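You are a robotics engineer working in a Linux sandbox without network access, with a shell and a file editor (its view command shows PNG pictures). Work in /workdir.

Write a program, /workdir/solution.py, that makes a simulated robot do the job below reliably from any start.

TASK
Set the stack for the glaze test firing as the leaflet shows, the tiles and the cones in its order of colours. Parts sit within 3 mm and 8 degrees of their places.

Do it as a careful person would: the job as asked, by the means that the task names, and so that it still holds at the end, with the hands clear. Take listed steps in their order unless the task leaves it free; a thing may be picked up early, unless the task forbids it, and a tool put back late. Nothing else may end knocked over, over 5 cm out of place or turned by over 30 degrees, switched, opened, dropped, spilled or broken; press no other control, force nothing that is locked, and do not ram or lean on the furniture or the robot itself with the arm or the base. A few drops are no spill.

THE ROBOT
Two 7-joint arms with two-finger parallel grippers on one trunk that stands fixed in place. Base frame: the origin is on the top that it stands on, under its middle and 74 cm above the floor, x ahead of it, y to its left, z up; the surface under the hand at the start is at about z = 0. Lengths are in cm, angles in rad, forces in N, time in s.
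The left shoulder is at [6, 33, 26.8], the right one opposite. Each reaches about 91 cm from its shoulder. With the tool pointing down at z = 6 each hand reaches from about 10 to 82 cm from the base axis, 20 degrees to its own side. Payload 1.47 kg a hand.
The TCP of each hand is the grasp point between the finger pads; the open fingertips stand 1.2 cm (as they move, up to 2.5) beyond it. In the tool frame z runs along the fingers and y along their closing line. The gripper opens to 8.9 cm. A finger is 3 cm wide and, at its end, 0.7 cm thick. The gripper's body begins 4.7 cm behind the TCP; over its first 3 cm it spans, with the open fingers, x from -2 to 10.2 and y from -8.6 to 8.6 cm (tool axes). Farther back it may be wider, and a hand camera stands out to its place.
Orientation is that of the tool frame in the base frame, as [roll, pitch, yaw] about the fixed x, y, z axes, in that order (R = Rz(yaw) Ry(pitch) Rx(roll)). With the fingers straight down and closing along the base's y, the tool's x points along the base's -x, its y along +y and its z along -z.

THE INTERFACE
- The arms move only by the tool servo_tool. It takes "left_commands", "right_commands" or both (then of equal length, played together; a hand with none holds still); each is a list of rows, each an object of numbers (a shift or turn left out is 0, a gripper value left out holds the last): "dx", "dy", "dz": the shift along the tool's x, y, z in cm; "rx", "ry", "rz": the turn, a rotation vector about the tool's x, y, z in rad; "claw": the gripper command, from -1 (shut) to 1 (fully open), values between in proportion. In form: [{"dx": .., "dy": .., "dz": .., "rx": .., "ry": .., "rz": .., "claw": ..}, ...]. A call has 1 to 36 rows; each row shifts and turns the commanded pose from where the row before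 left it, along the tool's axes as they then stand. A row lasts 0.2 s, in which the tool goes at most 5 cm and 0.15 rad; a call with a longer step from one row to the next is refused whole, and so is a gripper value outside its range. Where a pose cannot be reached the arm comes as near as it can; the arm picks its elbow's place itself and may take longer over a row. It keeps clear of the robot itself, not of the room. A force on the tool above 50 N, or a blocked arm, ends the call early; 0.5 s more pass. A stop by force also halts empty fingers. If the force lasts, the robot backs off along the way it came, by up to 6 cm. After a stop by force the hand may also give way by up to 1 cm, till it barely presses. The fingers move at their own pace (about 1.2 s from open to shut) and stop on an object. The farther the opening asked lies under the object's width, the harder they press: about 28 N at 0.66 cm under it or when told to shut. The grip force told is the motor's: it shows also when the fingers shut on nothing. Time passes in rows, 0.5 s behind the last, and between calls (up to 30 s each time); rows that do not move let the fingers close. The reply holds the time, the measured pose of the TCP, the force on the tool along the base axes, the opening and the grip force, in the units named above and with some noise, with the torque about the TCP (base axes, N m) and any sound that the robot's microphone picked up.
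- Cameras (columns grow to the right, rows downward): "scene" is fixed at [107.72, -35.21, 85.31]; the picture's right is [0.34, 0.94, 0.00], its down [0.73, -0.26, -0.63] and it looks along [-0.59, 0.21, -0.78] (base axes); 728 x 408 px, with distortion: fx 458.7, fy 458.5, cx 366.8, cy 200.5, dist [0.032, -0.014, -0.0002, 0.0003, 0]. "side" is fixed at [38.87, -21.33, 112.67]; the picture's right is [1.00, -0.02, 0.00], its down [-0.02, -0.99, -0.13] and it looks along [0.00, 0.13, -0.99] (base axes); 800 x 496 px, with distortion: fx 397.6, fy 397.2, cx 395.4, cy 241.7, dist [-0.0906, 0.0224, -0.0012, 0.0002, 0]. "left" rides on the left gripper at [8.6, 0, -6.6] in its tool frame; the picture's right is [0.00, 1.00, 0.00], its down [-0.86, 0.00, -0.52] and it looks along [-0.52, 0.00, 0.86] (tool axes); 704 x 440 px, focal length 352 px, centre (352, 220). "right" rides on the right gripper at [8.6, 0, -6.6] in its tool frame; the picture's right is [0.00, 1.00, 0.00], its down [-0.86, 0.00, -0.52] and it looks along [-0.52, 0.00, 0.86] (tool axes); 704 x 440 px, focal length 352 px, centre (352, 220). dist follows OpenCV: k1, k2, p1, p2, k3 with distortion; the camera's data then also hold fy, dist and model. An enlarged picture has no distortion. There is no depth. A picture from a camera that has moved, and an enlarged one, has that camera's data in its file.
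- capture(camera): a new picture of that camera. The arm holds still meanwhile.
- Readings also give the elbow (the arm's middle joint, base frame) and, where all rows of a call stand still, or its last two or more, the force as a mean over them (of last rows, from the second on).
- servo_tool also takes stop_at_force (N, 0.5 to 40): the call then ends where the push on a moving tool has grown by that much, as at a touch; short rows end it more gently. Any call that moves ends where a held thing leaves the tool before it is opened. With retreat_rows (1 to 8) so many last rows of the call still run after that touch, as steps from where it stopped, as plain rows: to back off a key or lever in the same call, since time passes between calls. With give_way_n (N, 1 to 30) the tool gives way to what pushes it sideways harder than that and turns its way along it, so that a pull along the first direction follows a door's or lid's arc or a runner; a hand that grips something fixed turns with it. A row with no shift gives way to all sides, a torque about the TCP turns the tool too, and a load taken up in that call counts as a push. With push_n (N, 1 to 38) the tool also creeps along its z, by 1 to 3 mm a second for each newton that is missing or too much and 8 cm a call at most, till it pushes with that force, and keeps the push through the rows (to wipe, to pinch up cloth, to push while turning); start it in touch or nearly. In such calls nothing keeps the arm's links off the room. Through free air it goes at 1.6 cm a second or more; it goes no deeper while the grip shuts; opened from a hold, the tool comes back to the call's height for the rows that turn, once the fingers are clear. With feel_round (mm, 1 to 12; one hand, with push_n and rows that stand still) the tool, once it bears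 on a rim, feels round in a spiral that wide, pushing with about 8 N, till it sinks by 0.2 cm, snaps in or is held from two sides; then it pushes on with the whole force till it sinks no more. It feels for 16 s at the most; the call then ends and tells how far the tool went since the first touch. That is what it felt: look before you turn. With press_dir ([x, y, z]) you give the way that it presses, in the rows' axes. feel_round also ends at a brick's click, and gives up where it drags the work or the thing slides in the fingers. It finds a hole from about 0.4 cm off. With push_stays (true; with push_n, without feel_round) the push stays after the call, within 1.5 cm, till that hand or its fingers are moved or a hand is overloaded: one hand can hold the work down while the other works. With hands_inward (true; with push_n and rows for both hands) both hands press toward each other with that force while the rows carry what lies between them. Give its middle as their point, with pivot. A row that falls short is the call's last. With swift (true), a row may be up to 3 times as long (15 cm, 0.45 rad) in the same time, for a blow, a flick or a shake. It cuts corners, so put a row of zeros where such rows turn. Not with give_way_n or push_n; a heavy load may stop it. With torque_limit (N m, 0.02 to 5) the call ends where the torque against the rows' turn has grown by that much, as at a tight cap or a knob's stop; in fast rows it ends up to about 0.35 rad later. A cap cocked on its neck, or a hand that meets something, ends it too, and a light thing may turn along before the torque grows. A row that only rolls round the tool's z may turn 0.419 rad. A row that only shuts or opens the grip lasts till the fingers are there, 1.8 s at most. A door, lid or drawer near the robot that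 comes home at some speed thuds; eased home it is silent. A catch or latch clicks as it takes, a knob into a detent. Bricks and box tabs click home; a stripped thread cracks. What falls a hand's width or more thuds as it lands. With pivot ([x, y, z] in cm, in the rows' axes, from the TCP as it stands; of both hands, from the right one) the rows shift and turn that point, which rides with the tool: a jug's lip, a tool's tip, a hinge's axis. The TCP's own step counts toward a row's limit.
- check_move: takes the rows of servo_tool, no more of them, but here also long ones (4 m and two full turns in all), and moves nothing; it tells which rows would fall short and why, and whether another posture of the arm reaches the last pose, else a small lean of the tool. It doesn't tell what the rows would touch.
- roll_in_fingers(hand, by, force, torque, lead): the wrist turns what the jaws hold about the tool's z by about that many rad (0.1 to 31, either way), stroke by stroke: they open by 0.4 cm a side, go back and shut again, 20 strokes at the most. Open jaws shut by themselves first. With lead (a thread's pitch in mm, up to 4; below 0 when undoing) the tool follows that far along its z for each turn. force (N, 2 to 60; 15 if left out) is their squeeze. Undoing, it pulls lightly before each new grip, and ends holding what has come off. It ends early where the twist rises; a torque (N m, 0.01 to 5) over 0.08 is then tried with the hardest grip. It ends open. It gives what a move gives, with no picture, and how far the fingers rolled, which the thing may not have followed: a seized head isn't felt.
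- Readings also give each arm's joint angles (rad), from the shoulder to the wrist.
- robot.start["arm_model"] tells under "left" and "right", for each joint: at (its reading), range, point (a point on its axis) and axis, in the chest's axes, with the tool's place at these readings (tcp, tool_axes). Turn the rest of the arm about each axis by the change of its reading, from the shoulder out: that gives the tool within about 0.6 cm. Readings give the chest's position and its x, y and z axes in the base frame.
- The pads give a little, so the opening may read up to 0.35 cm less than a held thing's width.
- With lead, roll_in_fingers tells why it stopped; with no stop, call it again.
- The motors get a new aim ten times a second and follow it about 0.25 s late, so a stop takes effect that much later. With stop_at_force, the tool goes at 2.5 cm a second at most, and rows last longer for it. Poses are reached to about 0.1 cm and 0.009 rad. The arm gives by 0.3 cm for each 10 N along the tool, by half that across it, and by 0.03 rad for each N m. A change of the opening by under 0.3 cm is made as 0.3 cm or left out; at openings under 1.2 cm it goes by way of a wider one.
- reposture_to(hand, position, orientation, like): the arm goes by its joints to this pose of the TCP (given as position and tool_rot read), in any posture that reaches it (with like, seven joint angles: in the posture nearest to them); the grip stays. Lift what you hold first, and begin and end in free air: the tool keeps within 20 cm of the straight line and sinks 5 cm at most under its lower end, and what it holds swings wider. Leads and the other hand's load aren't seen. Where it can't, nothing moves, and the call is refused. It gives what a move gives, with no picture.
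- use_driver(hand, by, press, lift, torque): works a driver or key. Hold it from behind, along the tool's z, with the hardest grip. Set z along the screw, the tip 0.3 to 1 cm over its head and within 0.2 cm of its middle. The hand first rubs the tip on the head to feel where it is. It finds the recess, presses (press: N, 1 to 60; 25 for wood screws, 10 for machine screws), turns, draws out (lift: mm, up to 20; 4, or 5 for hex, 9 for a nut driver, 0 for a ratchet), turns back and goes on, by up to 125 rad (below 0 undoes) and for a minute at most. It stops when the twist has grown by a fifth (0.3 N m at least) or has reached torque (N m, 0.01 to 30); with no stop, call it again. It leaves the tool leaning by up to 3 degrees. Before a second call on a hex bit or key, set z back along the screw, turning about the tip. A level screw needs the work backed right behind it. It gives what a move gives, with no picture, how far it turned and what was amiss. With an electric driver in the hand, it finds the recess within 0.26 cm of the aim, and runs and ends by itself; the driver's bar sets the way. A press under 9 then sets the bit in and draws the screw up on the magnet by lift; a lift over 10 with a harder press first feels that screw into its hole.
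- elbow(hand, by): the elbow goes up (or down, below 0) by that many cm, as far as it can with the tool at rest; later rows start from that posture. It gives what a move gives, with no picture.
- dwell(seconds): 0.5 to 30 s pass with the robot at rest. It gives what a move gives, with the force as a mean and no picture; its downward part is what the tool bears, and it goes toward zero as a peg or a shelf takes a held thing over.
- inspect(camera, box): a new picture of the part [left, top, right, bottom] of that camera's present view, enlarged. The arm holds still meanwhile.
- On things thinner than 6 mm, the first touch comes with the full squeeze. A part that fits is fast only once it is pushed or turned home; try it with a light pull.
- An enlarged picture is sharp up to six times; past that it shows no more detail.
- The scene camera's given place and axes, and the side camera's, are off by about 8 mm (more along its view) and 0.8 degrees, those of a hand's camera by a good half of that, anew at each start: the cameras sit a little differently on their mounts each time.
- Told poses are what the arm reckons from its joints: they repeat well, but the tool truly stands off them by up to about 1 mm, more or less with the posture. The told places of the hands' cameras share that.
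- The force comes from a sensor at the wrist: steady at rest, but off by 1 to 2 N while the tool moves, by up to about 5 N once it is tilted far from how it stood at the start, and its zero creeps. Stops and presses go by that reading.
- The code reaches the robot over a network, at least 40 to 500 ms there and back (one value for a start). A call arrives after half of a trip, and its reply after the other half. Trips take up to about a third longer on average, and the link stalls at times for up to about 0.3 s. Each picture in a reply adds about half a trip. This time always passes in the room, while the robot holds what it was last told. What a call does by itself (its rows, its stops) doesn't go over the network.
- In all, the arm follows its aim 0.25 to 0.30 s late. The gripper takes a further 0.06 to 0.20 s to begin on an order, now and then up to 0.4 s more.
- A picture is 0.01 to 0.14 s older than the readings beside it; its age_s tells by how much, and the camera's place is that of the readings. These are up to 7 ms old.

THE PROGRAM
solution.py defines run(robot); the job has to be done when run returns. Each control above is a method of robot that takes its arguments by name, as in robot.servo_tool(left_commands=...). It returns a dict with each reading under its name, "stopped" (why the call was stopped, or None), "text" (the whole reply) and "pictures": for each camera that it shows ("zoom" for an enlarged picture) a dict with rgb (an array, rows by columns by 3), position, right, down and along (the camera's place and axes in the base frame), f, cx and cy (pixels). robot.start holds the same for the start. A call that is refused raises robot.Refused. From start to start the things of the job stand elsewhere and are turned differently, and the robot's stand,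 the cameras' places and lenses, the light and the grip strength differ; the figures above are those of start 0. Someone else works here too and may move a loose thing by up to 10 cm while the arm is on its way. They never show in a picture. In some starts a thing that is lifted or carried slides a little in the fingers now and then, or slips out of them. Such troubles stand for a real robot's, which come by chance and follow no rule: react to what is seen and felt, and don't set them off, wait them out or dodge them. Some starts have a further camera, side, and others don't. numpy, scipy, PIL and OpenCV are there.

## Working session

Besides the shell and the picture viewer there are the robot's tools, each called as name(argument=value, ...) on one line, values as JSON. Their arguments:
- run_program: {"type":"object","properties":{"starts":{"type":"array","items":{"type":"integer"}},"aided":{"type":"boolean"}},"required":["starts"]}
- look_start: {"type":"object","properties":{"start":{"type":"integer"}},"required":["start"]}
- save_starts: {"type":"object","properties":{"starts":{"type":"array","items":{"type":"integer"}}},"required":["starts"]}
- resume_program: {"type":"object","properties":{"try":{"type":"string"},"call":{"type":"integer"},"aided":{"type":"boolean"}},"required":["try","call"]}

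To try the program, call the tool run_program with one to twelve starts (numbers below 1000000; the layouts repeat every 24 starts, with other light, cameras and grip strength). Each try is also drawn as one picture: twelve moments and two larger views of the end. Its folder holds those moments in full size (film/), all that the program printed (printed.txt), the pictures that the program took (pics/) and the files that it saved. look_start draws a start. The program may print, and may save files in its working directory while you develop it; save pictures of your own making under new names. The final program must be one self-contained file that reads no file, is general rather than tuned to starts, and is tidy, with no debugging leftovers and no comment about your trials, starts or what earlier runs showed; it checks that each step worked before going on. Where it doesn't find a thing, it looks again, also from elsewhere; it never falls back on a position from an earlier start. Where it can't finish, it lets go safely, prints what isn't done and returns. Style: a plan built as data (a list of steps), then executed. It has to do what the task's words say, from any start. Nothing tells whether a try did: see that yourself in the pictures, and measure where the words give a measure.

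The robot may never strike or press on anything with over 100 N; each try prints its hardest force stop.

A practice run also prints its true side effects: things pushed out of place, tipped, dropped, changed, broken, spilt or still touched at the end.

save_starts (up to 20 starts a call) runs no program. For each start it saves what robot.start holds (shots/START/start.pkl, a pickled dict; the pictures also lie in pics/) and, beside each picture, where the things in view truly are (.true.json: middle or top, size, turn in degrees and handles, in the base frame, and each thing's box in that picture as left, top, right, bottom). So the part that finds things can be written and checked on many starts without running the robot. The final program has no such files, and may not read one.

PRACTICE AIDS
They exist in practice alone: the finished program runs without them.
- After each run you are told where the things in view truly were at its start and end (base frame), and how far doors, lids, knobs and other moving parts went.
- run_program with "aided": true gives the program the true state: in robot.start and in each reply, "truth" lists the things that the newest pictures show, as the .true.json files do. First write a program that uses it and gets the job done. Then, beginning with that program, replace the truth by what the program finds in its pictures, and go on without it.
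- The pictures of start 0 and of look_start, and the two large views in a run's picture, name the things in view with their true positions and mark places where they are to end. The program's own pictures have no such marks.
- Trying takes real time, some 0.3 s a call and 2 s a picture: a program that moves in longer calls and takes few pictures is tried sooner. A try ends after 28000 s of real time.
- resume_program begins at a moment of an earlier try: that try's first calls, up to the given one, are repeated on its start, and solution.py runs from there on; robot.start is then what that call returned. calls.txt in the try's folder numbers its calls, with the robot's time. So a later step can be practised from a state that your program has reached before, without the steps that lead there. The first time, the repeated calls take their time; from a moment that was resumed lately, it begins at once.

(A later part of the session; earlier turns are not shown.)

```bash
cd /workdir && cat src/30_parts.py src/40_view.py
```

```text
# --------------------------------------------------------------------------- the things

# Points along the edges of convex patches: the edge's direction, its two faces, and the
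# middle, number and colour of its patch.
Edges = namedtuple("Edges", "points lines faces middles patches colours")


def edges_of(patches):
    rows = []
    for number, (colour, corners) in enumerate(patches):
        middle = corners.mean(0)
        if np.ptp(corners[:, 2]) == 0:
            corners = np.vstack([corners, middle - (0, 0, 0.002)])
        hull = ConvexHull(corners)
        spacing = max(0.25, np.ptp(corners, axis=0).max() / 40)
        for face, k in itertools.product(range(len(hull.simplices)), range(3)):
            faces = hull.equations[[face, hull.neighbors[face, k]]]
            if face < hull.neighbors[face, k] and faces[0, :3] @ faces[1, :3] < 0.9995:
                a, b = corners[np.delete(hull.simplices[face], k)]
                count = max(1, round(length(b - a) / spacing))
                rows += [(a + (b - a) * (n + 0.5) / count, (b - a) / length(b - a), faces, middle,
                          number, colour or "") for n in range(count)]
    return Edges(*map(np.array, zip(*rows)))


# Where the jaws take a thing: a point between the pads, and its width there along y.
Hold = namedtuple("Hold", "point width")


class Kind:
    """The shape of a thing, with its origin in the middle of its foot.

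    pieces and marks are (colour, corners); turns counts the turns about z that leave it the
    same (0: it is round); stands is its pose before the job.
    """

    def __init__(self, name, pieces, marks=(), turns=2, holds=(), stands=at(), count=1):
        self.name, self.turns, self.holds = name, turns, holds
        self.stands, self.count = stands, count
        self.solids = [Solid(corners) for _, corners in pieces]
        self.edges = edges_of([*pieces, *marks])
        self.corners = np.vstack([corners for _, corners in pieces])
        self.height = self.corners[:, 2].max()
        self.middle = np.array([0, 0, self.height / 2])
        self.radius = length(self.corners - self.middle).max()
        self.colour, self.coloured = next(patch for patch in (*pieces, *marks) if patch[0])


class Thing:
    """A thing of some kind at a pose."""

    def __init__(self, kind, pose):
        self.kind, self.pose = kind, pose

    @property
    def middle(self):
        return self.pose[:3, :3] @ self.kind.middle + self.pose[:3, 3]

    @property
    def solids(self):
        return [solid.moved(self.pose) for solid in self.kind.solids]


def triangle(side, z, x=0.0, y=0.0):
    return ring(side / np.sqrt(3), z, x, y, corners=3, start=np.pi / 2)


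DOTS = [(0.0, 6.3), (-8.5, -6.3), (8.5, -6.3)]
SLOTS = [(-4.9, 0.0), (0.0, 0.0), (4.9, 0.0)]
SOCKETS = [(-3.2, -0.3), (0.0, -0.3), (3.2, -0.3)]

BOTTOM_SHELF = Kind(
    "bottom shelf", [(None, slab(22, 18, (0, 1.6)))],
    [("white", slab(22, 18, (1.6,))), ("tan", slab(15, 3.6, (1.6,)))]
    + [("tan", ring(1.8, 1.6, x, y)) for x, y in DOTS], turns=1)
TOP_SHELF = Kind(
    "top shelf", [(None, slab(20.5, 16, (0, 0.9)))], [("white", slab(20.5, 16, (0.9,)))],
    stands=at(z=2.8))
SETTER = Kind(
    "setter", [("cream", slab(15, 3.4, (0, 2)))],
    [(None, slab(3.8, 1.0, (2.0,), x)) for x, _ in SLOTS], holds=[Hold((0, 0, 1.45), 3.4)])
TILES = {colour: Kind(
    f"{colour} tile", [(colour, slab(3.6, 0.8, (2, 6))), (None, slab(3.6, 0.8, (0, 2)))],
    holds=[Hold((0, 0, 3.9), 0.8)], stands=at(z=0.6)) for colour in ("red", "green", "blue")}
PROP = Kind(
    "prop", [("cream", cylinder(1.5, 0, 5)), (None, cylinder(0.75, 5, 5.85))], turns=0,
    holds=[Hold((0, 0, 3.5), 3.0)], count=3)
EXTENSION = Kind(
    "extension", [("tan", cylinder(1.5, 0, 2.8))], [(None, ring(0.85, 2.8))], turns=0,
    holds=[Hold((0, 0, 1.6), 3.0)], count=3)
PLAQUE = Kind(
    "plaque", [("orange", slab(10.5, 3.6, (0, 1.6)))],
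    [(None, triangle(2.2, 1.6, x, y)) for x, y in SOCKETS], turns=1,
    holds=[Hold((0, 0, 1.35), 3.6)])
CONES = {colour: Kind(
    f"{colour} cone", [(colour, np.vstack([triangle(1.8, 0), triangle(1.8, 2.5), triangle(0.6, 6)]))],
    turns=3, holds=[Hold((0, 0.26, 2.55), 1.56)]) for colour in ("yellow", "pink", "grey")}
CUP = Kind(
    "cup", [("teal", cylinder(2.7, 0, 5.2))], [(None, ring(2.4, 5.2))], turns=0,
    holds=[Hold((0, 0, 3.2), 5.4)])
RACK = Kind("tile rack", [("brown", slab(18, 4.4, (0, 1.9)))])
CONE_STAND = Kind("cone stand", [("brown", slab(13, 3.8, (0, 2.4)))])
SHELF_REST = Kind("shelf rest", [("brown", slab(9.4, 10.2, (0, 2.8)))])
SHEET = np.array([(x, y, z) for x in (-20.25, 20.25) for y, z in ((0, 0), (14, 26))])
LEAFLET = Kind(
    "leaflet", [(None, np.vstack([SHEET, box((-20.25, 20.25), (19,), (0,))]))],
    [("white", np.vstack([SHEET, (0, 7.01, 13)]))], turns=1)


# ------------------------------------------------------------------------------ pictures

# Each material's spread in hue, and its tones from light to shade as redness, yellowness
# and log brightness, all taken against the table's.
COLOURS = {
    "table": (0.009, [(0.02, 0.008, 0.2), (-0.012, -0.006, -0.05), (0.003, 0.02, -0.8)]),
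    "white": (0.008, [(0.02, -0.025, 0.7), (0.028, -0.012, 0.25)]),
    "cream": (0.009, [(0.033, 0.018, 0.6), (0.042, 0.038, 0.15), (0.06, 0.09, -0.3)]),
    "tan": (0.012, [(0.08, 0.08, 0.45), (0.09, 0.11, 0.05), (0.125, 0.18, -0.5)]),
    "brown": (0.016, [(0.11, 0.05, -0.1), (0.12, 0.09, -0.5), (0.17, 0.13, -1.1)]),
    "orange": (0.018, [(0.19, 0.155, 0.3), (0.22, 0.19, 0), (0.3, 0.27, -0.7)]),
    "red": (0.025, [(0.33, 0.15, -0.1), (0.36, 0.18, -0.5), (0.47, 0.25, -0.9)]),
    "green": (0.025, [(-0.16, 0.02, 0), (-0.2, 0.04, -0.6)]),
    "blue": (0.03, [(-0.07, -0.29, 0.1), (-0.1, -0.31, -0.5)]),
    "yellow": (0.025, [(0.06, 0.24, 0.2), (0.1, 0.32, -0.4)]),
    "pink": (0.02, [(0.16, -0.01, 0.3), (0.21, 0.06, -0.2), (0.29, 0.1, -0.6)]),
    "grey": (0.01, [(0.008, -0.055, -0.2), (0.02, -0.02, -0.7)]),
    "teal": (0.02, [(-0.11, -0.12, 0), (-0.14, -0.12, -0.6)]),
    "black": (0.02, [(0.02, -0.03, -1.3), (0.03, 0.02, -2)]),
}
TONE_LOW, TONE_STEP, TONE_BINS = np.array([(-0.28, -0.38, -2), (0.005, 0.005, 0.15), (160, 150, 21)])


def tones(rgb):
    """Redness, yellowness and log brightness of pixels."""
    red, green, blue = np.moveaxis(rgb + 4, -1, 0)
    total = red + green + blue
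    return np.stack([(red - green) / total, (red + green - 2 * blue) / (2 * total),
                     np.log(total / 3)], -1)


def colour_chances():
    """For each material, the chance that a pixel in each bin of tones shows it."""
    grid = (np.indices(TONE_BINS.astype(int)).reshape(3, -1).T + 0.5) * TONE_STEP + TONE_LOW
    weights = {}
    for colour, (spread, line) in COLOURS.items():
        scale = np.array([spread, spread, 0.2])
        nearest = np.inf
        for a, b in itertools.pairwise(line / scale):
            offset = grid / scale - a
            share = (offset @ (b - a) / length(b - a) ** 2).clip(0, 1)
            nearest = np.minimum(nearest, length(offset - share[:, None] * (b - a)))
        weights[colour] = (1 + nearest ** 2 / 8) ** -6
    total = sum(weights.values()) + 3e-4
    return {colour: (weight / total).astype(np.float32) for colour, weight in weights.items()}


CHANCES = colour_chances()


class Screens:
    """Solids and spheres that may stand in a line of sight."""

    def __init__(self, solids=(), centres=np.zeros((0, 3)), radii=np.zeros(0)):
        self.solids, self.centres, self.radii = list(solids), centres, radii
        self.low, self.high = np.reshape([(s.low, s.high) for s in solids], (-1, 2, 3)).swapaxes(0, 1)

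    def hide(self, eye, points, grown=0.1):
        rays, centres = points - eye, self.centres - eye
        far = length(rays)[:, None]
        along = (rays @ centres.T / far).clip(0, far)
        hidden = (length(centres) ** 2 - along ** 2 < self.radii ** 2).any(1)
        near = ((self.low < np.maximum(points.max(0), eye) + 0.2)
                & (self.high > np.minimum(points.min(0), eye) - 0.2))
        for index in np.flatnonzero(near.all(1)):
            hidden |= self.solids[index].hides(eye, points, grown)
        return hidden


class Camera:
    """What stays the same in a camera's pictures: its seat on its mount and its colour cast."""

    def __init__(self):
        self.pose, self.table = np.eye(4), None

    def balance(self, views):
        """Takes the table's colour from the space ahead of the robot."""
        ahead = box(np.arange(0, 70), np.arange(-40, 40), (0,))
        rgb = np.vstack([pick(view.rgb, view.project(ahead[view.sees(ahead)])[0]) for view in views])
        rgb = rgb[(rgb.min(1) > 25) & (rgb[:, 2] < 0.95 * rgb[:, 1])]
        if len(rgb) > 100:
            hues = tones(rgb)[:, :2]
            near = np.abs(hues[:, 0] - np.percentile(hues[:, 0], 25)) < 0.01
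            for _ in range(4):
                near = length(hues - np.median(hues[near], axis=0)) < 0.022
            self.table = np.median(rgb[near], axis=0)


def pick(image, pixels):
    """The image's values at pixels (..., 2), interpolated."""
    flat = pixels.reshape(-1, 2).astype(np.float32)
    rows = np.resize(flat, (len(flat) // 1000 + 1, 1000, 2))
    values = cv2.remap(image, rows, None, cv2.INTER_LINEAR, borderMode=cv2.BORDER_REPLICATE)
    values = values.reshape((-1,) + image.shape[2:])[:len(flat)]
    return values.reshape(pixels.shape[:-1] + image.shape[2:]).astype(np.float32)


class View:
    """A picture and the robot as it stood then. Its pose is the error of the arm's reckoning."""

    def __init__(self, picture, camera, screens):
        self.camera, self.screens, self.pose = camera, screens, np.eye(4)
        axes = np.c_[picture["right"], picture["down"], picture["along"]]
        self.told = frame(Rotation.from_matrix(axes).as_matrix(), picture["position"])
        self.focal = np.array([picture["f"], picture.get("fy", picture["f"])])
        self.centre = np.array([picture["cx"], picture["cy"]]) - 0.5
        self.rgb = picture["rgb"]
        if "dist" in picture:
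            lens = np.r_[np.c_[np.diag(self.focal), self.centre], [(0, 0, 1)]]
            self.rgb = cv2.undistort(self.rgb, lens, np.array(picture["dist"]))

    @property
    def eye(self):
        return self.told @ self.camera.pose @ self.pose

    def bins(self):
        """The bin of each pixel's tone."""
        rgb = cv2.GaussianBlur(self.rgb.astype(np.float32), (0, 0), 0.8)
        tone = tones(rgb * np.float32(self.camera.table.mean() / self.camera.table))
        usual = np.log(self.camera.table.mean())
        table = (length(tone[..., :2]) < 0.012) & (np.abs(tone[..., 2] - usual) < 0.7)
        tone[..., 2] -= np.median(tone[table, 2]) if table.mean() > 0.03 else usual
        index = ((tone - TONE_LOW) / TONE_STEP).clip(0, TONE_BINS - 1).astype(np.int32)
        return np.ravel_multi_index(np.moveaxis(index, -1, 0), TONE_BINS.astype(int)).astype(np.int32)

    def chance(self, colour, pixels):
        """The chance that the pixels show that material."""
        return pick(chance_map(self, colour), pixels)

    def project(self, points):
        """The pixels of points, and their depths."""
        local = apply(inverse(self.eye), points)
        return local[..., :2] / local[..., 2:].clip(0.1) * self.focal + self.centre, local[..., 2]

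    def frames(self, points):
        pixels, depth = self.project(points)
        size = np.array(self.rgb.shape[1::-1])
        return (depth > 2) & (pixels > 4).all(-1) & (pixels < size - 5).all(-1)

    def sees(self, points, *screens):
        seen = self.frames(points)
        for screen in (self.screens, *screens):
            if seen.any():
                seen[seen] = ~screen.hide(self.eye[:3, 3], points[seen])
        return seen


@functools.lru_cache(maxsize=32)
def chance_map(view, colour):
    return CHANCES[colour][view.bins]
```

```bash
cd /workdir && cat src/45_fit.py src/50_space.py
```

```text
# ------------------------------------------------------------ finding and measuring things

def edges_in_view(view, kind, pose, screens, outline_only=False):
    """The edge points of a thing that a view shows: their numbers, their places, their
    outward normals in the picture, and the share of the outline that they make up."""
    edges, eye = kind.edges, view.eye
    local = (inverse(pose) @ eye)[:3, 3]
    facing = (edges.faces[..., :3] @ local + edges.faces[..., 3] > 0).sum(1)
    if outline_only:
        index = np.flatnonzero((facing == 1) & (edges.colours != ""))
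        index = index[::len(index) // 90 + 1]
    else:
        sharp = np.sum(edges.faces[:, 0, :3] * edges.faces[:, 1, :3], axis=1) < 0.6
        index = np.flatnonzero((facing == 1) | (facing == 2) & sharp)
    whole = len(index)
    for solid in kind.solids:
        index = index[~solid.hides(local, edges.points[index], -0.02)]
    index = index[view.sees(apply(pose, edges.points[index]), screens)]
    across = np.cross(edges.points[index] - local, edges.lines[index])
    across *= np.sign(np.sum(across * (local - edges.middles[index]), axis=1))[:, None]
    normals = across @ pose[:3, :3].T @ eye[:3, :2]
    normals /= length(normals)[:, None] + 1e-9
    colours = np.where(facing[index] == 1, edges.colours[index], "")
    return index, apply(pose, edges.points[index]), normals, colours, len(index) / max(whole, 1)


def match(kind, pose, shifts, views, screens, slack):
    """How well the colours in the views agree with the pose after each shift; 1 at best."""
    total, weight = np.zeros(len(shifts)), 0.15
    for view in views:
        index, points, normals, colours, share = edges_in_view(view, kind, pose, screens, True)
        if len(index) < 6:
            continue
        inward = apply(pose, kind.edges.middles[index]) - points
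        pixels, depth = view.project(points + shifts[:, None])
        outer = pixels + normals * np.maximum(2.5, slack * view.focal[0] / depth.clip(2))[..., None]
        inner = view.project(points + inward * np.where(index % 2, 0.2, 0.5)[:, None]
                             + shifts[:, None])[0]
        agreement = np.zeros(depth.shape)
        for colour in set(colours):
            own = colours == colour
            agreement[:, own] = view.chance(colour, inner[:, own]) - view.chance(colour, outer[:, own])
        total += share * agreement.mean(1)
        weight += share
    return total / weight


def trace(view, pixels, normals, colours, reach):
    """How far along each normal the nearest strong edge lies (pixels), and how clear it is."""
    step = max(0.5, reach / 10)
    offsets = np.arange(-int(reach / step) - 5, int(reach / step) + 6) * step
    line = pixels[:, None] + offsets[:, None] * normals[:, None]
    aside = normals[:, None, ::-1] * (-1.3, 1.3)
    rgb = pick(view.rgb, np.stack([line - aside, line, line + aside])).mean(0)
    contrast = rgb @ np.array([(0.33, 0.34, 0.33), (1.2, -1.2, 0), (0, 1, -1)]).T
    slope = length(gaussian_filter1d(contrast, max(1.0, 0.9 / step), axis=1, order=1)) / step
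    merit = np.sqrt(slope) * np.exp(-(offsets / reach) ** 2 / 2)
    for colour in set(colours) - {""}:
        own = colours == colour
        chance = view.chance(colour, line[own])
        merit[own] *= 0.4 + (np.roll(chance, 5, axis=1) - np.roll(chance, -5, axis=1)).clip(0)
    peak = (slope > np.roll(slope, 1, axis=1)) & (slope >= np.roll(slope, -1, axis=1))
    merit *= peak & (np.abs(offsets) <= reach)
    best, rows = merit.argmax(1).clip(1, len(offsets) - 2), np.arange(len(pixels))
    before, top, after = (slope[rows, best + k] for k in (-1, 0, 1))
    finer = (after - before) / (2 * (2 * top - before - after).clip(1e-6))
    clear = ((top * max(1, step) - 1.2) / 3).clip(0, 1) * (merit[rows, best] > 0)
    return offsets[best] + step * finer.clip(-0.5, 0.5), clear


def freedom(spreads, about=np.eye(4)):
    """The twists by which a pose may be off, from six spreads along and about some axes."""
    axes, point = about[:3, :3], about[:3, 3]
    return np.block([[axes, np.cross(point, axes.T).T], [np.zeros((3, 3)), axes]]) * spreads


def on_table(thing, shift, turn, height=0.05):
    """The freedom of a thing that lies on something level."""
    spreads = (shift, shift, height, 0, 0, turn if thing.kind.turns or thing.pose[2, 2] < 0.9 else 0)
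    return freedom(spreads, inverse(thing.pose) @ at(*thing.middle))


def fit(things, views, others, freedoms, reaches=(0.6, 0.3, 0.15)):
    """Moves the things, views and cameras in freedoms until the edges meet those seen.

    Returns for each thing the share of its visible edge points that were met, and their count.
    """
    slots = {block: slice(6 * n, 6 * n + 6) for n, block in enumerate(freedoms)}
    state, support = np.zeros(6 * len(slots)), {}
    for reach in reaches:
        rows, misses, weights, scales, owners = [np.zeros((0, len(state)))], [[]], [[]], [[]], []
        for thing in things:
            screens = Screens([s for other in {*things, *others} - {thing} for s in other.solids])
            for view in views:
                index, points, normals, colours, _ = edges_in_view(view, thing.kind, thing.pose, screens)
                if len(index) < 3:
                    continue
                pixels, depth = view.project(points)
                size = depth / view.focal[0]
                miss, clear = trace(view, pixels, normals, colours, max(2.5, reach / np.median(size)))
                local = apply(inverse(view.eye), points)
                pull = np.c_[normals, -np.sum(normals * local[:, :2], axis=1) / depth]
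                own = pull @ view.eye[:3, :3].T @ thing.pose[:3, :3]
                by_view = -np.c_[pull, np.cross(local, pull)]
                row = np.zeros((len(index), len(state)))
                for block, slope in ((thing, np.c_[own, np.cross(thing.kind.edges.points[index], own)]),
                                     (view, by_view), (view.camera, by_view)):
                    if block in slots:
                        row[:, slots[block]] = slope @ freedoms[block]
                rows.append(row)
                misses.append(miss * size)
                weights.append(clear * np.where((colours == "") & (reach > 0.35), 0.2, 1))
                scales.append(np.hypot(0.025, 0.6 * size))
                owners += [thing] * len(index)
        rows, misses, weights, scales = map(np.concatenate, (rows, misses, weights, scales))
        step = np.zeros(len(state))
        for blur in reach * np.array([1, 0.5, 0.25, 0.1, 0.1]):
            trust = weights / (1 + (misses - rows @ step) ** 2 / (scales ** 2 + blur ** 2)) ** 2
            weighted = rows.T * trust / (2 * scales) ** 2
            step = np.linalg.solve(weighted @ rows + np.eye(len(state)), weighted @ misses - state)
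        state += step
        for block, slot in slots.items():
            block.pose = block.pose @ twist(freedoms[block] @ step[slot])
        met = weights * np.exp(-((misses - rows @ step) / scales) ** 2 / 4)
        for thing in things:
            own = np.array([owner is thing for owner in owners], bool)
            support[thing] = Support(met[own].sum() / (own.sum() + 3), own.sum())
    return support


Support = namedtuple("Support", "share count")


def grid(step, count):
    """Level shifts on a square grid."""
    steps = np.arange(-count, count + 1) * step
    return box(steps, steps, (0,))


def search(kind, pose, views, others, spread, turns):
    """The best match for the pose, after level shifts up to spread and those turns about
    the upright through its middle, as (score, thing)."""
    screens = Screens([solid for other in others for solid in other.solids])
    thing = Thing(kind, pose)
    views = [view for view in views if view.frames(apply(pose, kind.corners)).any()]
    for step in (spread / 5, spread / 15):
        shifts, pivot = grid(step, 5), at(*thing.middle)
        poses = [pivot @ at(yaw=turn) @ inverse(pivot) @ thing.pose for turn in turns]
        scores = np.array([match(kind, p, shifts, views, screens, 0.7 * step) for p in poses])
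        turn, shift = np.unravel_index(scores.argmax(), scores.shape)
        thing.pose = at(*shifts[shift]) @ poses[turn]
        turns = np.array([-1, 0, 1]) * (turns[1] - turns[0]) / 3 if len(turns) > 1 else [0]
    return scores.max(), thing


def all_turns(kind, pose):
    """Turns about the upright that cover every look of a thing that lies like this."""
    count = kind.turns if pose[2, 2] > 0.9 else 1
    return np.arange(0, 2 * np.pi / count - 0.01, np.pi / 15) if count else [0.0]


def settle(thing, views, others):
    """Fits a thing's edges, also with the turns that its colours do not tell apart."""
    upright = thing.pose[2, 2] > 0.9
    turns = {PLAQUE: (0, np.pi)}.get(thing.kind, (0,))
    if thing.kind.turns == 3 and upright:
        turns = np.arange(4) * np.pi / 6
    results = []
    for turn in turns:
        trial = Thing(thing.kind, thing.pose @ at(yaw=turn))
        freedoms = {trial: on_table(trial, 2, 0.5, 0.05 if upright else 0.2)}
        results.append((fit([trial], views, others, freedoms, (0.6, 0.3, 0.15, 0.15))[trial], trial.pose))
    support, thing.pose = max(results, key=lambda result: result[0].share)
    return support


def spots(kind, stand, views, area):
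    """The places in an area (a grid of points) where the thing's colour gathers, best first."""
    middle = apply(stand, kind.coloured).mean(0)
    points = area + (0, 0, middle[2])
    votes, seen = np.zeros(area.shape[:2]), np.full(area.shape[:2], 0.3)
    for view in views:
        coarse = view.sees(points[1::3, 1::3].reshape(-1, 3)).reshape(points[1::3, 1::3].shape[:2])
        sees = cv2.resize(coarse.astype(np.uint8), area.shape[1::-1], interpolation=cv2.INTER_NEAREST)
        votes += sees * view.chance(kind.colour, view.project(points)[0])
        seen += sees
    width = np.sort(np.ptp(kind.coloured, axis=0))[1] / length(area[0, 1] - area[0, 0])
    field = cv2.GaussianBlur(votes / seen, (0, 0), width / 4)
    peaks = (field > 0.2) & (field == cv2.dilate(field, np.ones((2 * int(width * 0.7) + 1,) * 2)))
    order = np.argsort(-field[peaks])
    return area[peaks][order] - (middle[0], middle[1], 0)


def overlaps(thing, other):
    """Whether the core of a thing lies in another."""
    core = apply(thing.pose, (thing.kind.corners + thing.kind.middle) / 2)
    core = np.vstack([core, thing.middle])
    return any(solid.distance(core).min() < -0.1 for solid in other.solids)


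def find(kind, stands, views, others, area, count=1):
    """The best matches in the area for things of a kind that lie in one of these ways."""
    matches = []
    for stand in stands:
        free = [place for place in spots(kind, stand, views, area)
                if not any(overlaps(Thing(kind, at(*place) @ stand), other) for other in others
                           if other.kind.radius > kind.radius)]
        for place in free[:count + 3]:
            matches.append(search(kind, at(*place) @ stand, views, others,
                                  max(1.5, 0.6 * kind.radius), all_turns(kind, stand)))
    found = []
    for score, thing in sorted(matches, key=lambda pair: -pair[0])[:count + 3]:
        if score > 0.25:
            support = settle(thing, views, others)
            if support.share > 0.3 and not any(overlaps(thing, other) for other in others):
                found.append((score + support.share, thing))
    best = []
    for score, thing in sorted(found, key=lambda pair: -pair[0]):
        if len(best) < count and not any(overlaps(thing, other) for other in best):
            thing.score = score
            best.append(thing)
    return best


# ------------------------------------------------------------------------ room to move in

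TRAVEL_ROOM = 2.0       # kept around the hand and its load on free moves
TIGHT_ROOM = 0.15       # kept around the fingers beside a part
ARM_ROOM = 1.2          # kept around the arm's links on top of either
FAR = 5.0               # more room than this does not matter

# The camera mast between the arms, and the space behind the robot's table.
MAST = [Solid(corners) for corners in (
    cylinder(5.1, 0, 4.2, corners=12), cylinder(3.8, 4, 7.2, corners=12),
    box((-11, 7.7), (-3, 3), (6.8, 9.7)),
    np.vstack([ring(2.3, 9, x=-1, corners=8), ring(2.3, 70, x=-15.6, corners=8)]),
    box((-24, 8), (-10, 10), (62, 100)))]
BEHIND = Solid(box((-100, -28), (-100, 100), (-1, 32)))


def wall_solids(wall):
    """The wall and the shelf on it, from the pose of the table's back edge (x into the wall)."""
    return [Solid(box(xs, (-200, 200), zs)).moved(wall)
            for xs, zs in (((1, 100), (-10, 200)), ((-21, 100), (71, 200)))]


def nearest(solids, points, reach):
    """Each point's distance from the solids, up to that reach."""
    distance = np.full(len(points), float(reach))
    order = np.argsort(points[:, 2])
    x, y, z = points[order].T
    for solid in solids:
        low, high = solid.low - reach, solid.high + reach
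        a, b = np.searchsorted(z, (low[2], high[2]))
        near = order[a:b][(x[a:b] > low[0]) & (x[a:b] < high[0])
                          & (y[a:b] > low[1]) & (y[a:b] < high[1])]
        if len(near):
            distance[near] = np.minimum(distance[near], solid.distance(points[near]))
    return distance


class Space:
    """The room that an arm has among solids, above a floor and beside the other arm's spheres.

    load is what the hand holds, as a thing in the tool's axes.
    """

    def __init__(self, arm, solids, spheres, width, load=None, floor=0.0):
        self.arm, self.solids, self.spheres, self.floor, self.load = arm, solids, spheres, floor, load
        self.points, self.extra = hand_skin(round(width, 1))
        self.bulk = HAND_SOLIDS[:3]
        if load:
            more = skin(load.solids, max(1.2, load.kind.radius / 6))
            self.points, self.extra = np.vstack([self.points, more]), np.r_[self.extra, 0 * more[:, 0]]
            self.bulk = self.bulk + load.solids
        self.peaks = np.vstack([s.corners[::len(s.corners) // 9 + 1] for s in solids])

    def hand_room(self, tools):
        points = apply(tools, self.points)
        room = nearest(self.solids + self.arm.column, points.reshape(-1, 3), TRAVEL_ROOM + 1)
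        room = np.minimum(room.reshape(points.shape[:2]), points[..., 2] - self.floor) - self.extra
        pose, peak = np.nonzero(length(self.peaks - tools[:, None, :3, 3]) < 25)
        local = np.einsum("nji,nj->ni", tools[pose, :3, :3], self.peaks[peak] - tools[pose, :3, 3])
        room = room.min(1)
        np.minimum.at(room, pose, nearest(self.bulk, local, TRAVEL_ROOM + 1))
        return room

    def arm_room(self, q):
        centres, tools = self.arm.spheres(q)
        links, radii = self.arm.links, self.arm.radii
        outer = centres[:, links < 7]
        room = nearest(self.solids, outer.reshape(-1, 3), FAR + 7).reshape(outer.shape[:2])
        room = np.minimum(room, outer[..., 2] - self.floor * (links[links < 7] > 4))
        room = (room - radii[links < 7]).min(1)
        outer = centres[:, (links > 4) & (links < 7)]
        column = self.arm.column[0].distance(outer.reshape(-1, 3)).reshape(outer.shape[:2])
        room = np.minimum(room, column.min(1) - 5)
        if self.load:
            corners = apply(tools @ self.load.pose, self.load.kind.corners[:8])
            centres = np.concatenate([centres, corners], 1)
            links, radii = np.r_[links, [7] * 8], np.r_[radii, [1] * 8]
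        for these, (those, sizes) in (
                (links > 0, self.spheres),
                (links > 5, (centres[:, links < 4], radii[links < 4] - 1)),
                (links > 6, (centres[:, links == 4], radii[links == 4] - 1))):
            apart = length(centres[:, these, None] - those[..., None, :, :])
            room = np.minimum(room, (apart - radii[these, None] - sizes).min((1, 2)))
        return room - ARM_ROOM

    def room(self, q):
        room = self.arm_room(q)
        free = room > -2
        if free.any():
            room[free] = np.minimum(room[free], self.hand_room(self.arm.tool(q[free])))
        return room

    def lean(self, tools):
        """How far a shelf in the hand leans; any other load may lean as it likes."""
        if not self.load or self.load.kind is not TOP_SHELF:
            return np.zeros(len(tools))
        return np.arccos((tools @ self.load.pose)[:, 2, 2].clip(-1, 1))

    def passable(self, starts, ends):
        """Which of these straight moves of the joints are clear and keep to the arm's rules."""
        first, last = self.arm.tool(starts)[:, :3, 3], self.arm.tool(ends)[:, :3, 3]
        rooms = np.c_[self.room(starts), self.room(ends)] - 0.3
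        sweep = np.abs(ends - starts) @ (40, 40, 30, 30, 15, 15, 8)
        good = np.ones(len(starts), bool)
        for parts in 2 ** np.arange(1, 8):
            index = np.repeat(np.flatnonzero(good & (sweep / parts > 1.5)), parts // 2)
            if not len(index):
                break
            share = np.resize(np.arange(1, parts, 2) / parts, len(index))[:, None]
            q = starts[index] + share * (ends - starts)[index]
            tools, a, b = self.arm.tool(q), first[index], last[index]
            tcp = tools[:, :3, 3]
            along = np.sum((tcp - a) * (b - a), axis=1) / (length(b - a) ** 2 + 1e-6)
            fine = ((length(tcp - a - along.clip(0, 1)[:, None] * (b - a)) < 16)
                    & (tcp[:, 2] > np.minimum(a[:, 2], b[:, 2]) - 3.5) & (self.lean(tools) < 0.14))
            good[index[~fine]] = False
            needed = (rooms[index] + 0.05 * sweep[index, None] * np.c_[share, 1 - share]).min(1)
            index, q, needed = (a[good[index]] for a in (index, q, needed))
            if len(index):
                good[index[self.room(q) < needed.clip(max=TRAVEL_ROOM)]] = False
        return good

    def raised(self, q, height):
        tools = self.arm.tool(q)
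        for share in (0.25, 0.5, 0.75, 1):
            q = self.arm.follow(q, at(z=height * share) @ tools, 1)
        return q

    def waypoints(self, start, goal, spread, random):
        """Free postures scattered round the way between two postures."""
        ends = np.array([start, goal])
        high = [self.raised(ends, height) for height in (6, 12, 22)]
        share = random.uniform(0, 1, (90, 1)).round(1)
        q = high[1][0] + share * (high[1][1] - high[1][0]) + random.normal(0, spread, (90, 7))
        for _ in range(4 if self.load and self.load.kind is TOP_SHELF else 0):
            loads = self.arm.tool(q) @ self.load.pose
            level = frame(spin(2, np.arctan2(loads[:, 1, 0], loads[:, 0, 0])), loads[:, :3, 3])
            q = self.arm.follow(q, level @ inverse(self.load.pose), 2)
        q = np.vstack([*high, q])
        q = q[(self.arm.room_in_joints(q) > 0.12) & (self.lean(self.arm.tool(q)) < 0.05)]
        return q[self.room(q) > TRAVEL_ROOM + 0.4] if len(q) else q

    def route(self, start, goal, random, direct=True):
        """Postures that lead from start to goal by clear moves, or None."""
        if direct and self.passable(start[None], goal[None])[0]:
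            return [goal]
        trees = [[(0.0, [start])], [(0.0, [goal])]]
        tried = {(0, 0)}
        for spread in (0.15, 0.3, 0.45, 0.6, 0.8, 0.5, 1.0, 0.7, 1.2):
            samples = self.waypoints(start, goal, spread, random)
            for tree in trees if len(samples) else ():
                costs, tips = np.array([c for c, _ in tree]), np.array([p[-1] for _, p in tree])
                prices = travel_time(samples[:, None], tips)
                parents = (prices + 0.2 * costs).argmin(1)
                for n in np.flatnonzero(self.passable(tips[parents], samples)):
                    cost, path = tree[parents[n]]
                    tree.append((cost + prices[n, parents[n]], path + [samples[n]]))
            (out, a), (back, b) = ((np.array([c for c, _ in t]), np.array([p[-1] for _, p in t]))
                                   for t in trees)
            joins = travel_time(a[:, None], b)
            ranking = np.argsort(joins * 2 + out[:, None] + back, axis=None)
            pairs = (divmod(int(n), len(b)) for n in ranking)
            pairs = list(itertools.islice((pair for pair in pairs if pair not in tried), 80))
            tried.update(pairs)
            i, j = np.reshape(pairs, (-1, 2)).T.astype(int)
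            joined = self.passable(a[i], b[j]) if pairs else np.zeros(0, bool)
            if joined.any():
                best = np.where(joined, joins[i, j] + out[i] + back[j], np.inf).argmin()
                return self.shortened(trees[0][i[best]][1] + trees[1][j[best]][1][::-1], direct)
        return None

    def shortened(self, path, direct):
        """The path without its start and without the postures that can be left out."""
        path, kept, here = np.array(path), [], 0
        while here < len(path) - 1:
            clear = self.passable(np.tile(path[here], (len(path) - here - 1, 1)), path[here + 1:])
            clear[-1] &= direct or here > 0
            here += 1 + max(np.flatnonzero(clear), default=0)
            kept.append(path[here])
        return kept


def travel_time(a, b):
    """About how many seconds a move between postures takes."""
    change = np.abs(a - b)
    return 1.2 * change.any(-1) + 0.8 * change.max(-1) + 0.5 * change @ (1, 1, 0.8, 0.8, 0.5, 0.5, 0.1)
```

```bash
cd /workdir && cat src/55_grips.py src/60_rig.py src/65_table.py
```

```text
# ------------------------------------------------------------------- grips and approaches

PLAY = 1.4              # the jaws open this much wider than the part
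STAND_OFF = 7.0         # a look from close by is taken this far back along the fingers
SHELF_BITE = 2.6        # the pads reach this far over a shelf's edge
SHELF_OPENING = 4.2

# tool is the tool's pose in the part's axes while the part is carried.
Grip = namedtuple("Grip", "tool width cost")
# A way of meeting a part at a pose. grip is the tool's pose in the part's axes; empty and
# loaded are the tool's poses from the part outward; the postures are those at their ends.
Station = namedtuple("Station", "cost grip empty loaded opening empty_posture loaded_posture")


def grips_of(kind):
    """The ways to hold a part, the plainest first."""
    grips = []
    if kind is TOP_SHELF:
        for yaw, half, cost in ((0, 10.25, 0), (np.pi / 2, 8, 2)):
            for roll in (np.pi / 2, -np.pi / 2):
                axes = pointing(yaw - roll, 0, roll)
                tcp = (0, 0, 0.45) - axes[:, 2] * (half - SHELF_BITE + fingertip_reach(0.9))
                grips.append(Grip(frame(axes, tcp), 0.9, cost))
    for hold, tilt in itertools.product(kind.holds, np.radians(np.arange(-60, 91, 15))):
        for yaw in (0, np.pi) if kind.turns in (1, 3) else (0,):
            axes = pointing(yaw, tilt)
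            pad = (-0.8 * np.sign(tilt), 0, fingertip_reach(hold.width) - (0.8 if tilt else 1.0))
            cost = (4 if tilt > 0 else -6) * tilt + 3 * tilt ** 2
            grips.append(Grip(frame(axes, hold.point - axes @ pad), hold.width, cost))
    return sorted(grips, key=lambda grip: grip.cost)


def symmetries(kind):
    count = kind.turns or 24
    return frame(spin(2, np.arange(count) * 2 * np.pi / count))


def rise_of(kind):
    """How far a part is lifted straight up, to be clear of where it sits."""
    return 2.5 if kind is not TOP_SHELF else 1.5


def ways(kind, pose, grip):
    """The tool's poses from a part outward, empty and loaded, and the opening to come with."""
    tool = pose @ grip.tool
    if kind is not TOP_SHELF:
        above = at(z=rise_of(kind)) @ tool
        way = [tool, above, above @ at(z=-STAND_OFF / 2), above @ at(z=-STAND_OFF)]
        return way, way, grip.width + PLAY
    if pose[2, 3] > 6:
        loaded = [at(z=z) @ tool for z in (0, rise_of(kind), 3.5, 6)]
        return [tool @ at(z=-z) for z in (0, 3, 6, 9)], loaded, grip.width + PLAY
    return shelf_pickup(pose, grip)


def shelf_pickup(pose, grip):
    """The ways for a shelf that lies too low for a level hand.

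    The tilted jaws wedge its edge, and flatten as they raise it about the far end of its rest.
    """
    inward = grip.tool[:3, 2]
    ahead = frame(np.c_[inward, np.cross((0, 0, 1), inward), (0, 0, 1)])
    axes, ahead = (inverse(ahead) @ grip.tool)[:3, :3], pose @ ahead
    edge, hinge = (-10.25, 4.7) if abs(inward[0]) > 0.7 else (-8, 5.1)

    def jaws(lift, wedge):
        """The shelf leans by lift, and the jaws by wedge against it."""
        width = (0.9 + SHELF_BITE * max(0, np.sin(wedge))) / np.cos(wedge)
        tilted = spin(1, wedge)
        tcp = (edge, 0, 0) + tilted @ (SHELF_BITE - fingertip_reach(width), 0, width / 2)
        return ahead @ at(hinge) @ frame(spin(1, lift)) @ at(-hinge) @ frame(tilted @ axes, tcp)

    arc = [jaws(lift, wedge) for lift, wedge in np.radians(np.linspace((0, 40), (16, -2), 7))]
    level = at(z=11) @ pose @ grip.tool
    loaded = arc + [at(z=3) @ arc[-1], between(at(z=3) @ arc[-1], level, 0.5), level]
    return [arc[0] @ at(z=-z) for z in (0, 3, 6.5, 10)], loaded, SHELF_OPENING


def stations(kind, pose, grip, space_for):
    """The stations at which an arm can meet a part with that grip, the cheapest first.

    space_for(width, load, also) gives the arm's space without the part, plus the things in also.
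    """
    grips = [grip._replace(tool=turn @ grip.tool) for turn in symmetries(kind)]
    empty, loaded, opening = map(np.array, zip(*(ways(kind, pose, g) for g in grips)))
    bare = space_for(opening[0], None, [Thing(kind, pose)])
    full = space_for(grip.width, Thing(kind, inverse(grip.tool)), [])
    arm = bare.arm
    rooms = [space.hand_room(way.reshape(-1, 4, 4)).reshape(way.shape[:2]) for space, way in (
        (bare, empty), (full, loaded[:, -3:]), (space_for(grip.width, None, []), loaded[:, :-3]))]
    hand_room = np.hstack(rooms).min(1)
    usable = np.flatnonzero((hand_room > TIGHT_ROOM) & (rooms[0][:, -1] > 1) & (rooms[1][:, -1] > 1))
    index, q = arm.postures(empty[usable, 0], max(32, 200 // len(grips)))
    if not len(index):
        return []
    index, room = usable[index], bare.arm_room(q)
    index, q, room = index[room > 0], q[room > 0], room[room > 0]
    slack, ends, swing = arm.room_in_joints(q), [], 0
    for way, space in ((empty, bare), (loaded, full)):
        end = q
        for n in range(1, way.shape[1] if len(q) else 0):
            end = arm.follow(end, way[index, n])
            missed = np.maximum(*gap(arm.tool(end), way[index, n])) > 0.02
            slack = np.minimum(slack, arm.room_in_joints(end) - missed)
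            room = np.minimum(room, space.arm_room(end))
        ends.append(end)
        swing = swing + np.abs(end - q).max(1)
    cost = (grip.cost + 3 * swing + 25 * (0.4 - slack).clip(0) + 1.5 * (4 - room).clip(0)
            + 8 * (0.7 - hand_room[index]).clip(0))
    good = np.flatnonzero((slack > 0.1) & (room > 0))
    return [Station(cost[n], grips[index[n]], empty[index[n]], loaded[index[n]], opening[0],
                    ends[0][n], ends[1][n]) for n in good[np.argsort(cost[good])][:150]]


# ----------------------------------------------------------------------- driving the arms

class Rig:
    """The arms and cameras, with their latest readings and what each hand holds."""

    def __init__(self, robot):
        self.robot, self.readings = robot, dict(robot.start)
        self.arms = {hand: Arm(robot.start, hand) for hand in HANDS}
        self.cameras = {name: Camera() for name in ("scene", *HANDS)}
        self.loads = dict.fromkeys(HANDS)

    def call(self, control, **arguments):
        try:
            reply = getattr(self.robot, control)(**arguments)
        except self.robot.Refused as refusal:
            raise Trouble(f"the robot refused: {refusal}") from refusal
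        self.readings.update(reply)
        return reply

    def tool(self, hand):
        return frame(Rotation.from_euler("xyz", self.readings[f"{hand}_tool_rot"]).as_matrix(),
                     self.readings[f"{hand}_position"])

    def posture(self, hand):
        return self.readings[f"{hand}_joint angles"] * self.arms[hand].sign

    def width(self, hand):
        return float(np.clip(self.readings[f"{hand}_width"], 0, FULL_OPENING))

    def screens(self, hand=None, posture=None):
        """The robot as it stands, or with one arm in another posture."""
        solids, centres, radii = list(MAST), [], []
        for name, arm in self.arms.items():
            q = posture if name == hand else self.posture(name)
            tool = arm.tool(q) if name == hand else self.tool(name)
            gripper = finger_solids(round(self.width(name), 1)) + HAND_SOLIDS[:2]
            solids += arm.column + [solid.moved(tool) for solid in gripper]
            centres.append(arm.spheres(q[None])[0][0, arm.links < 7])
            radii.append(arm.radii[arm.links < 7])
        return Screens(solids, np.vstack(centres), np.concatenate(radii))

    def view(self, name, picture=None):
        picture = picture or self.call("capture", camera=name)["pictures"][name]
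        return View(picture, self.cameras[name], self.screens())

    def jaws(self, hand, width):
        """Opens or shuts the jaws to a width; with 0 they grip."""
        self.call("servo_tool", **{f"{hand}_commands": [{"claw": 2 * width / FULL_OPENING - 1}]})

    def glide(self, hand, poses, pace, guard=None):
        """Moves the tool through the poses, pace cm a row. Returns why it stopped, or None."""
        rows, here = [], self.tool(hand)
        for pose in poses:
            distance, angle = gap(here, pose)
            count = max(1, int(np.ceil(max(distance / pace, angle / min(0.12, 0.06 * pace)))))
            path = [between(here, pose, n / count) for n in range(count + 1)]
            for a, b in itertools.pairwise(path):
                step = inverse(a) @ b
                values = (*step[:3, 3], *rotation_vector(step[:3, :3]))
                rows.append(dict(zip(("dx", "dy", "dz", "rx", "ry", "rz"), map(float, values))))
            here = pose
        options = {"stop_at_force": guard} if guard else {}
        for n in range(0, len(rows), 36):
            stopped = self.call("servo_tool", **{f"{hand}_commands": rows[n:n + 36]}, **options)["stopped"]
            if stopped:
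                return stopped
        return None

    def swing(self, hand, posture):
        """Moves the arm by its joints. Returns why it stopped, or None."""
        arm = self.arms[hand]
        tool = arm.tool(posture)
        return self.call("reposture_to", hand=hand, position=tool[:3, 3].tolist(),
                         orientation=Rotation.from_matrix(tool[:3, :3]).as_euler("xyz").tolist(),
                         like=(posture * arm.sign).tolist())["stopped"]


# ------------------------------------------------------------------- the table and the wall

class Table:
    """The table top, as a rectangle in the axes of its back edge (x points into the wall)."""

    def __init__(self, edge, low, high):
        self.edge, self.low, self.high = edge, low, high

    def area(self, step, centre=(0, 0, 0), reach=np.inf):
        """A grid of points on the top, up to that reach from a centre."""
        middle = apply(inverse(self.edge), np.array([centre], float))[0, :2].clip(self.low, self.high)
        xs, ys = (np.arange(a, b, step) for a, b in
                  zip(np.maximum(self.low, middle - reach), np.minimum(self.high, middle + reach)))
        x, y = np.meshgrid(xs, ys, indexing="ij")
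        return apply(self.edge, np.stack([x, y, 0 * x], -1))


def measure_table(views):
    """Finds the table by its borders with the wall and the floor. None if they do not show."""
    area = box(np.arange(-40, 140), np.arange(-110, 110), (0,)).reshape(180, 220, 3)
    votes = {colour: np.zeros(area.shape[:2]) for colour in ("table", "cream", "brown")}
    seen = np.full(area.shape[:2], 0.2)
    for view in views:
        sees = view.sees(area.reshape(-1, 3)).reshape(area.shape[:2])
        sees &= length(area - view.eye[:3, 3]) < 2.4 * view.eye[2, 3]
        pixels = view.project(area)[0]
        seen += sees
        for colour, vote in votes.items():
            vote += sees * view.chance(colour, pixels)
    top, wall, floor = (cv2.GaussianBlur(vote / seen, (0, 0), 2) for vote in votes.values())
    fall = -np.stack(np.gradient(top), -1)
    angles = np.radians(np.arange(-180, 180, 1.0))

    def borders(beyond, turn):
        """For each angle, the length and distance of the best border that faces that way."""
        border = (top * beyond > 0.05) & (length(fall) > 0.03)
        points, slopes = area[border][:, :2], fall[border]
        for angle in angles + turn:
            normal = np.array([np.cos(angle), np.sin(angle)])
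            weights = (slopes @ normal).clip(0) ** 5 / length(slopes) ** 4
            counts = np.histogram(points @ normal, 800, (-200, 200), weights=weights)[0]
            counts = gaussian_filter1d(counts.astype(float), 2) * 10
            yield counts.max(), counts.argmax() / 2 - 199.75

    backs, fronts = np.array(list(borders(wall, 0))), np.array(list(borders(floor, np.pi)))
    best = (backs[:, 0] * (fronts[:, 0] + 30) * (backs[:, 1] > 35)).argmax()
    note("table", np.degrees(angles[best]).round(), backs[best].round(1), fronts[best].round(1))  #D
    if backs[best, 0] < 10:
        return None
    edge = at(yaw=angles[best]) @ at(backs[best, 1])
    local = apply(inverse(edge), np.vstack([area[top > 0.6], [(0, -33, 0), (0, 33, 0)]]))[:, :2]
    return Table(edge, local.min(0) - 2, np.array([-2, local[:, 1].max() + 2]))
```

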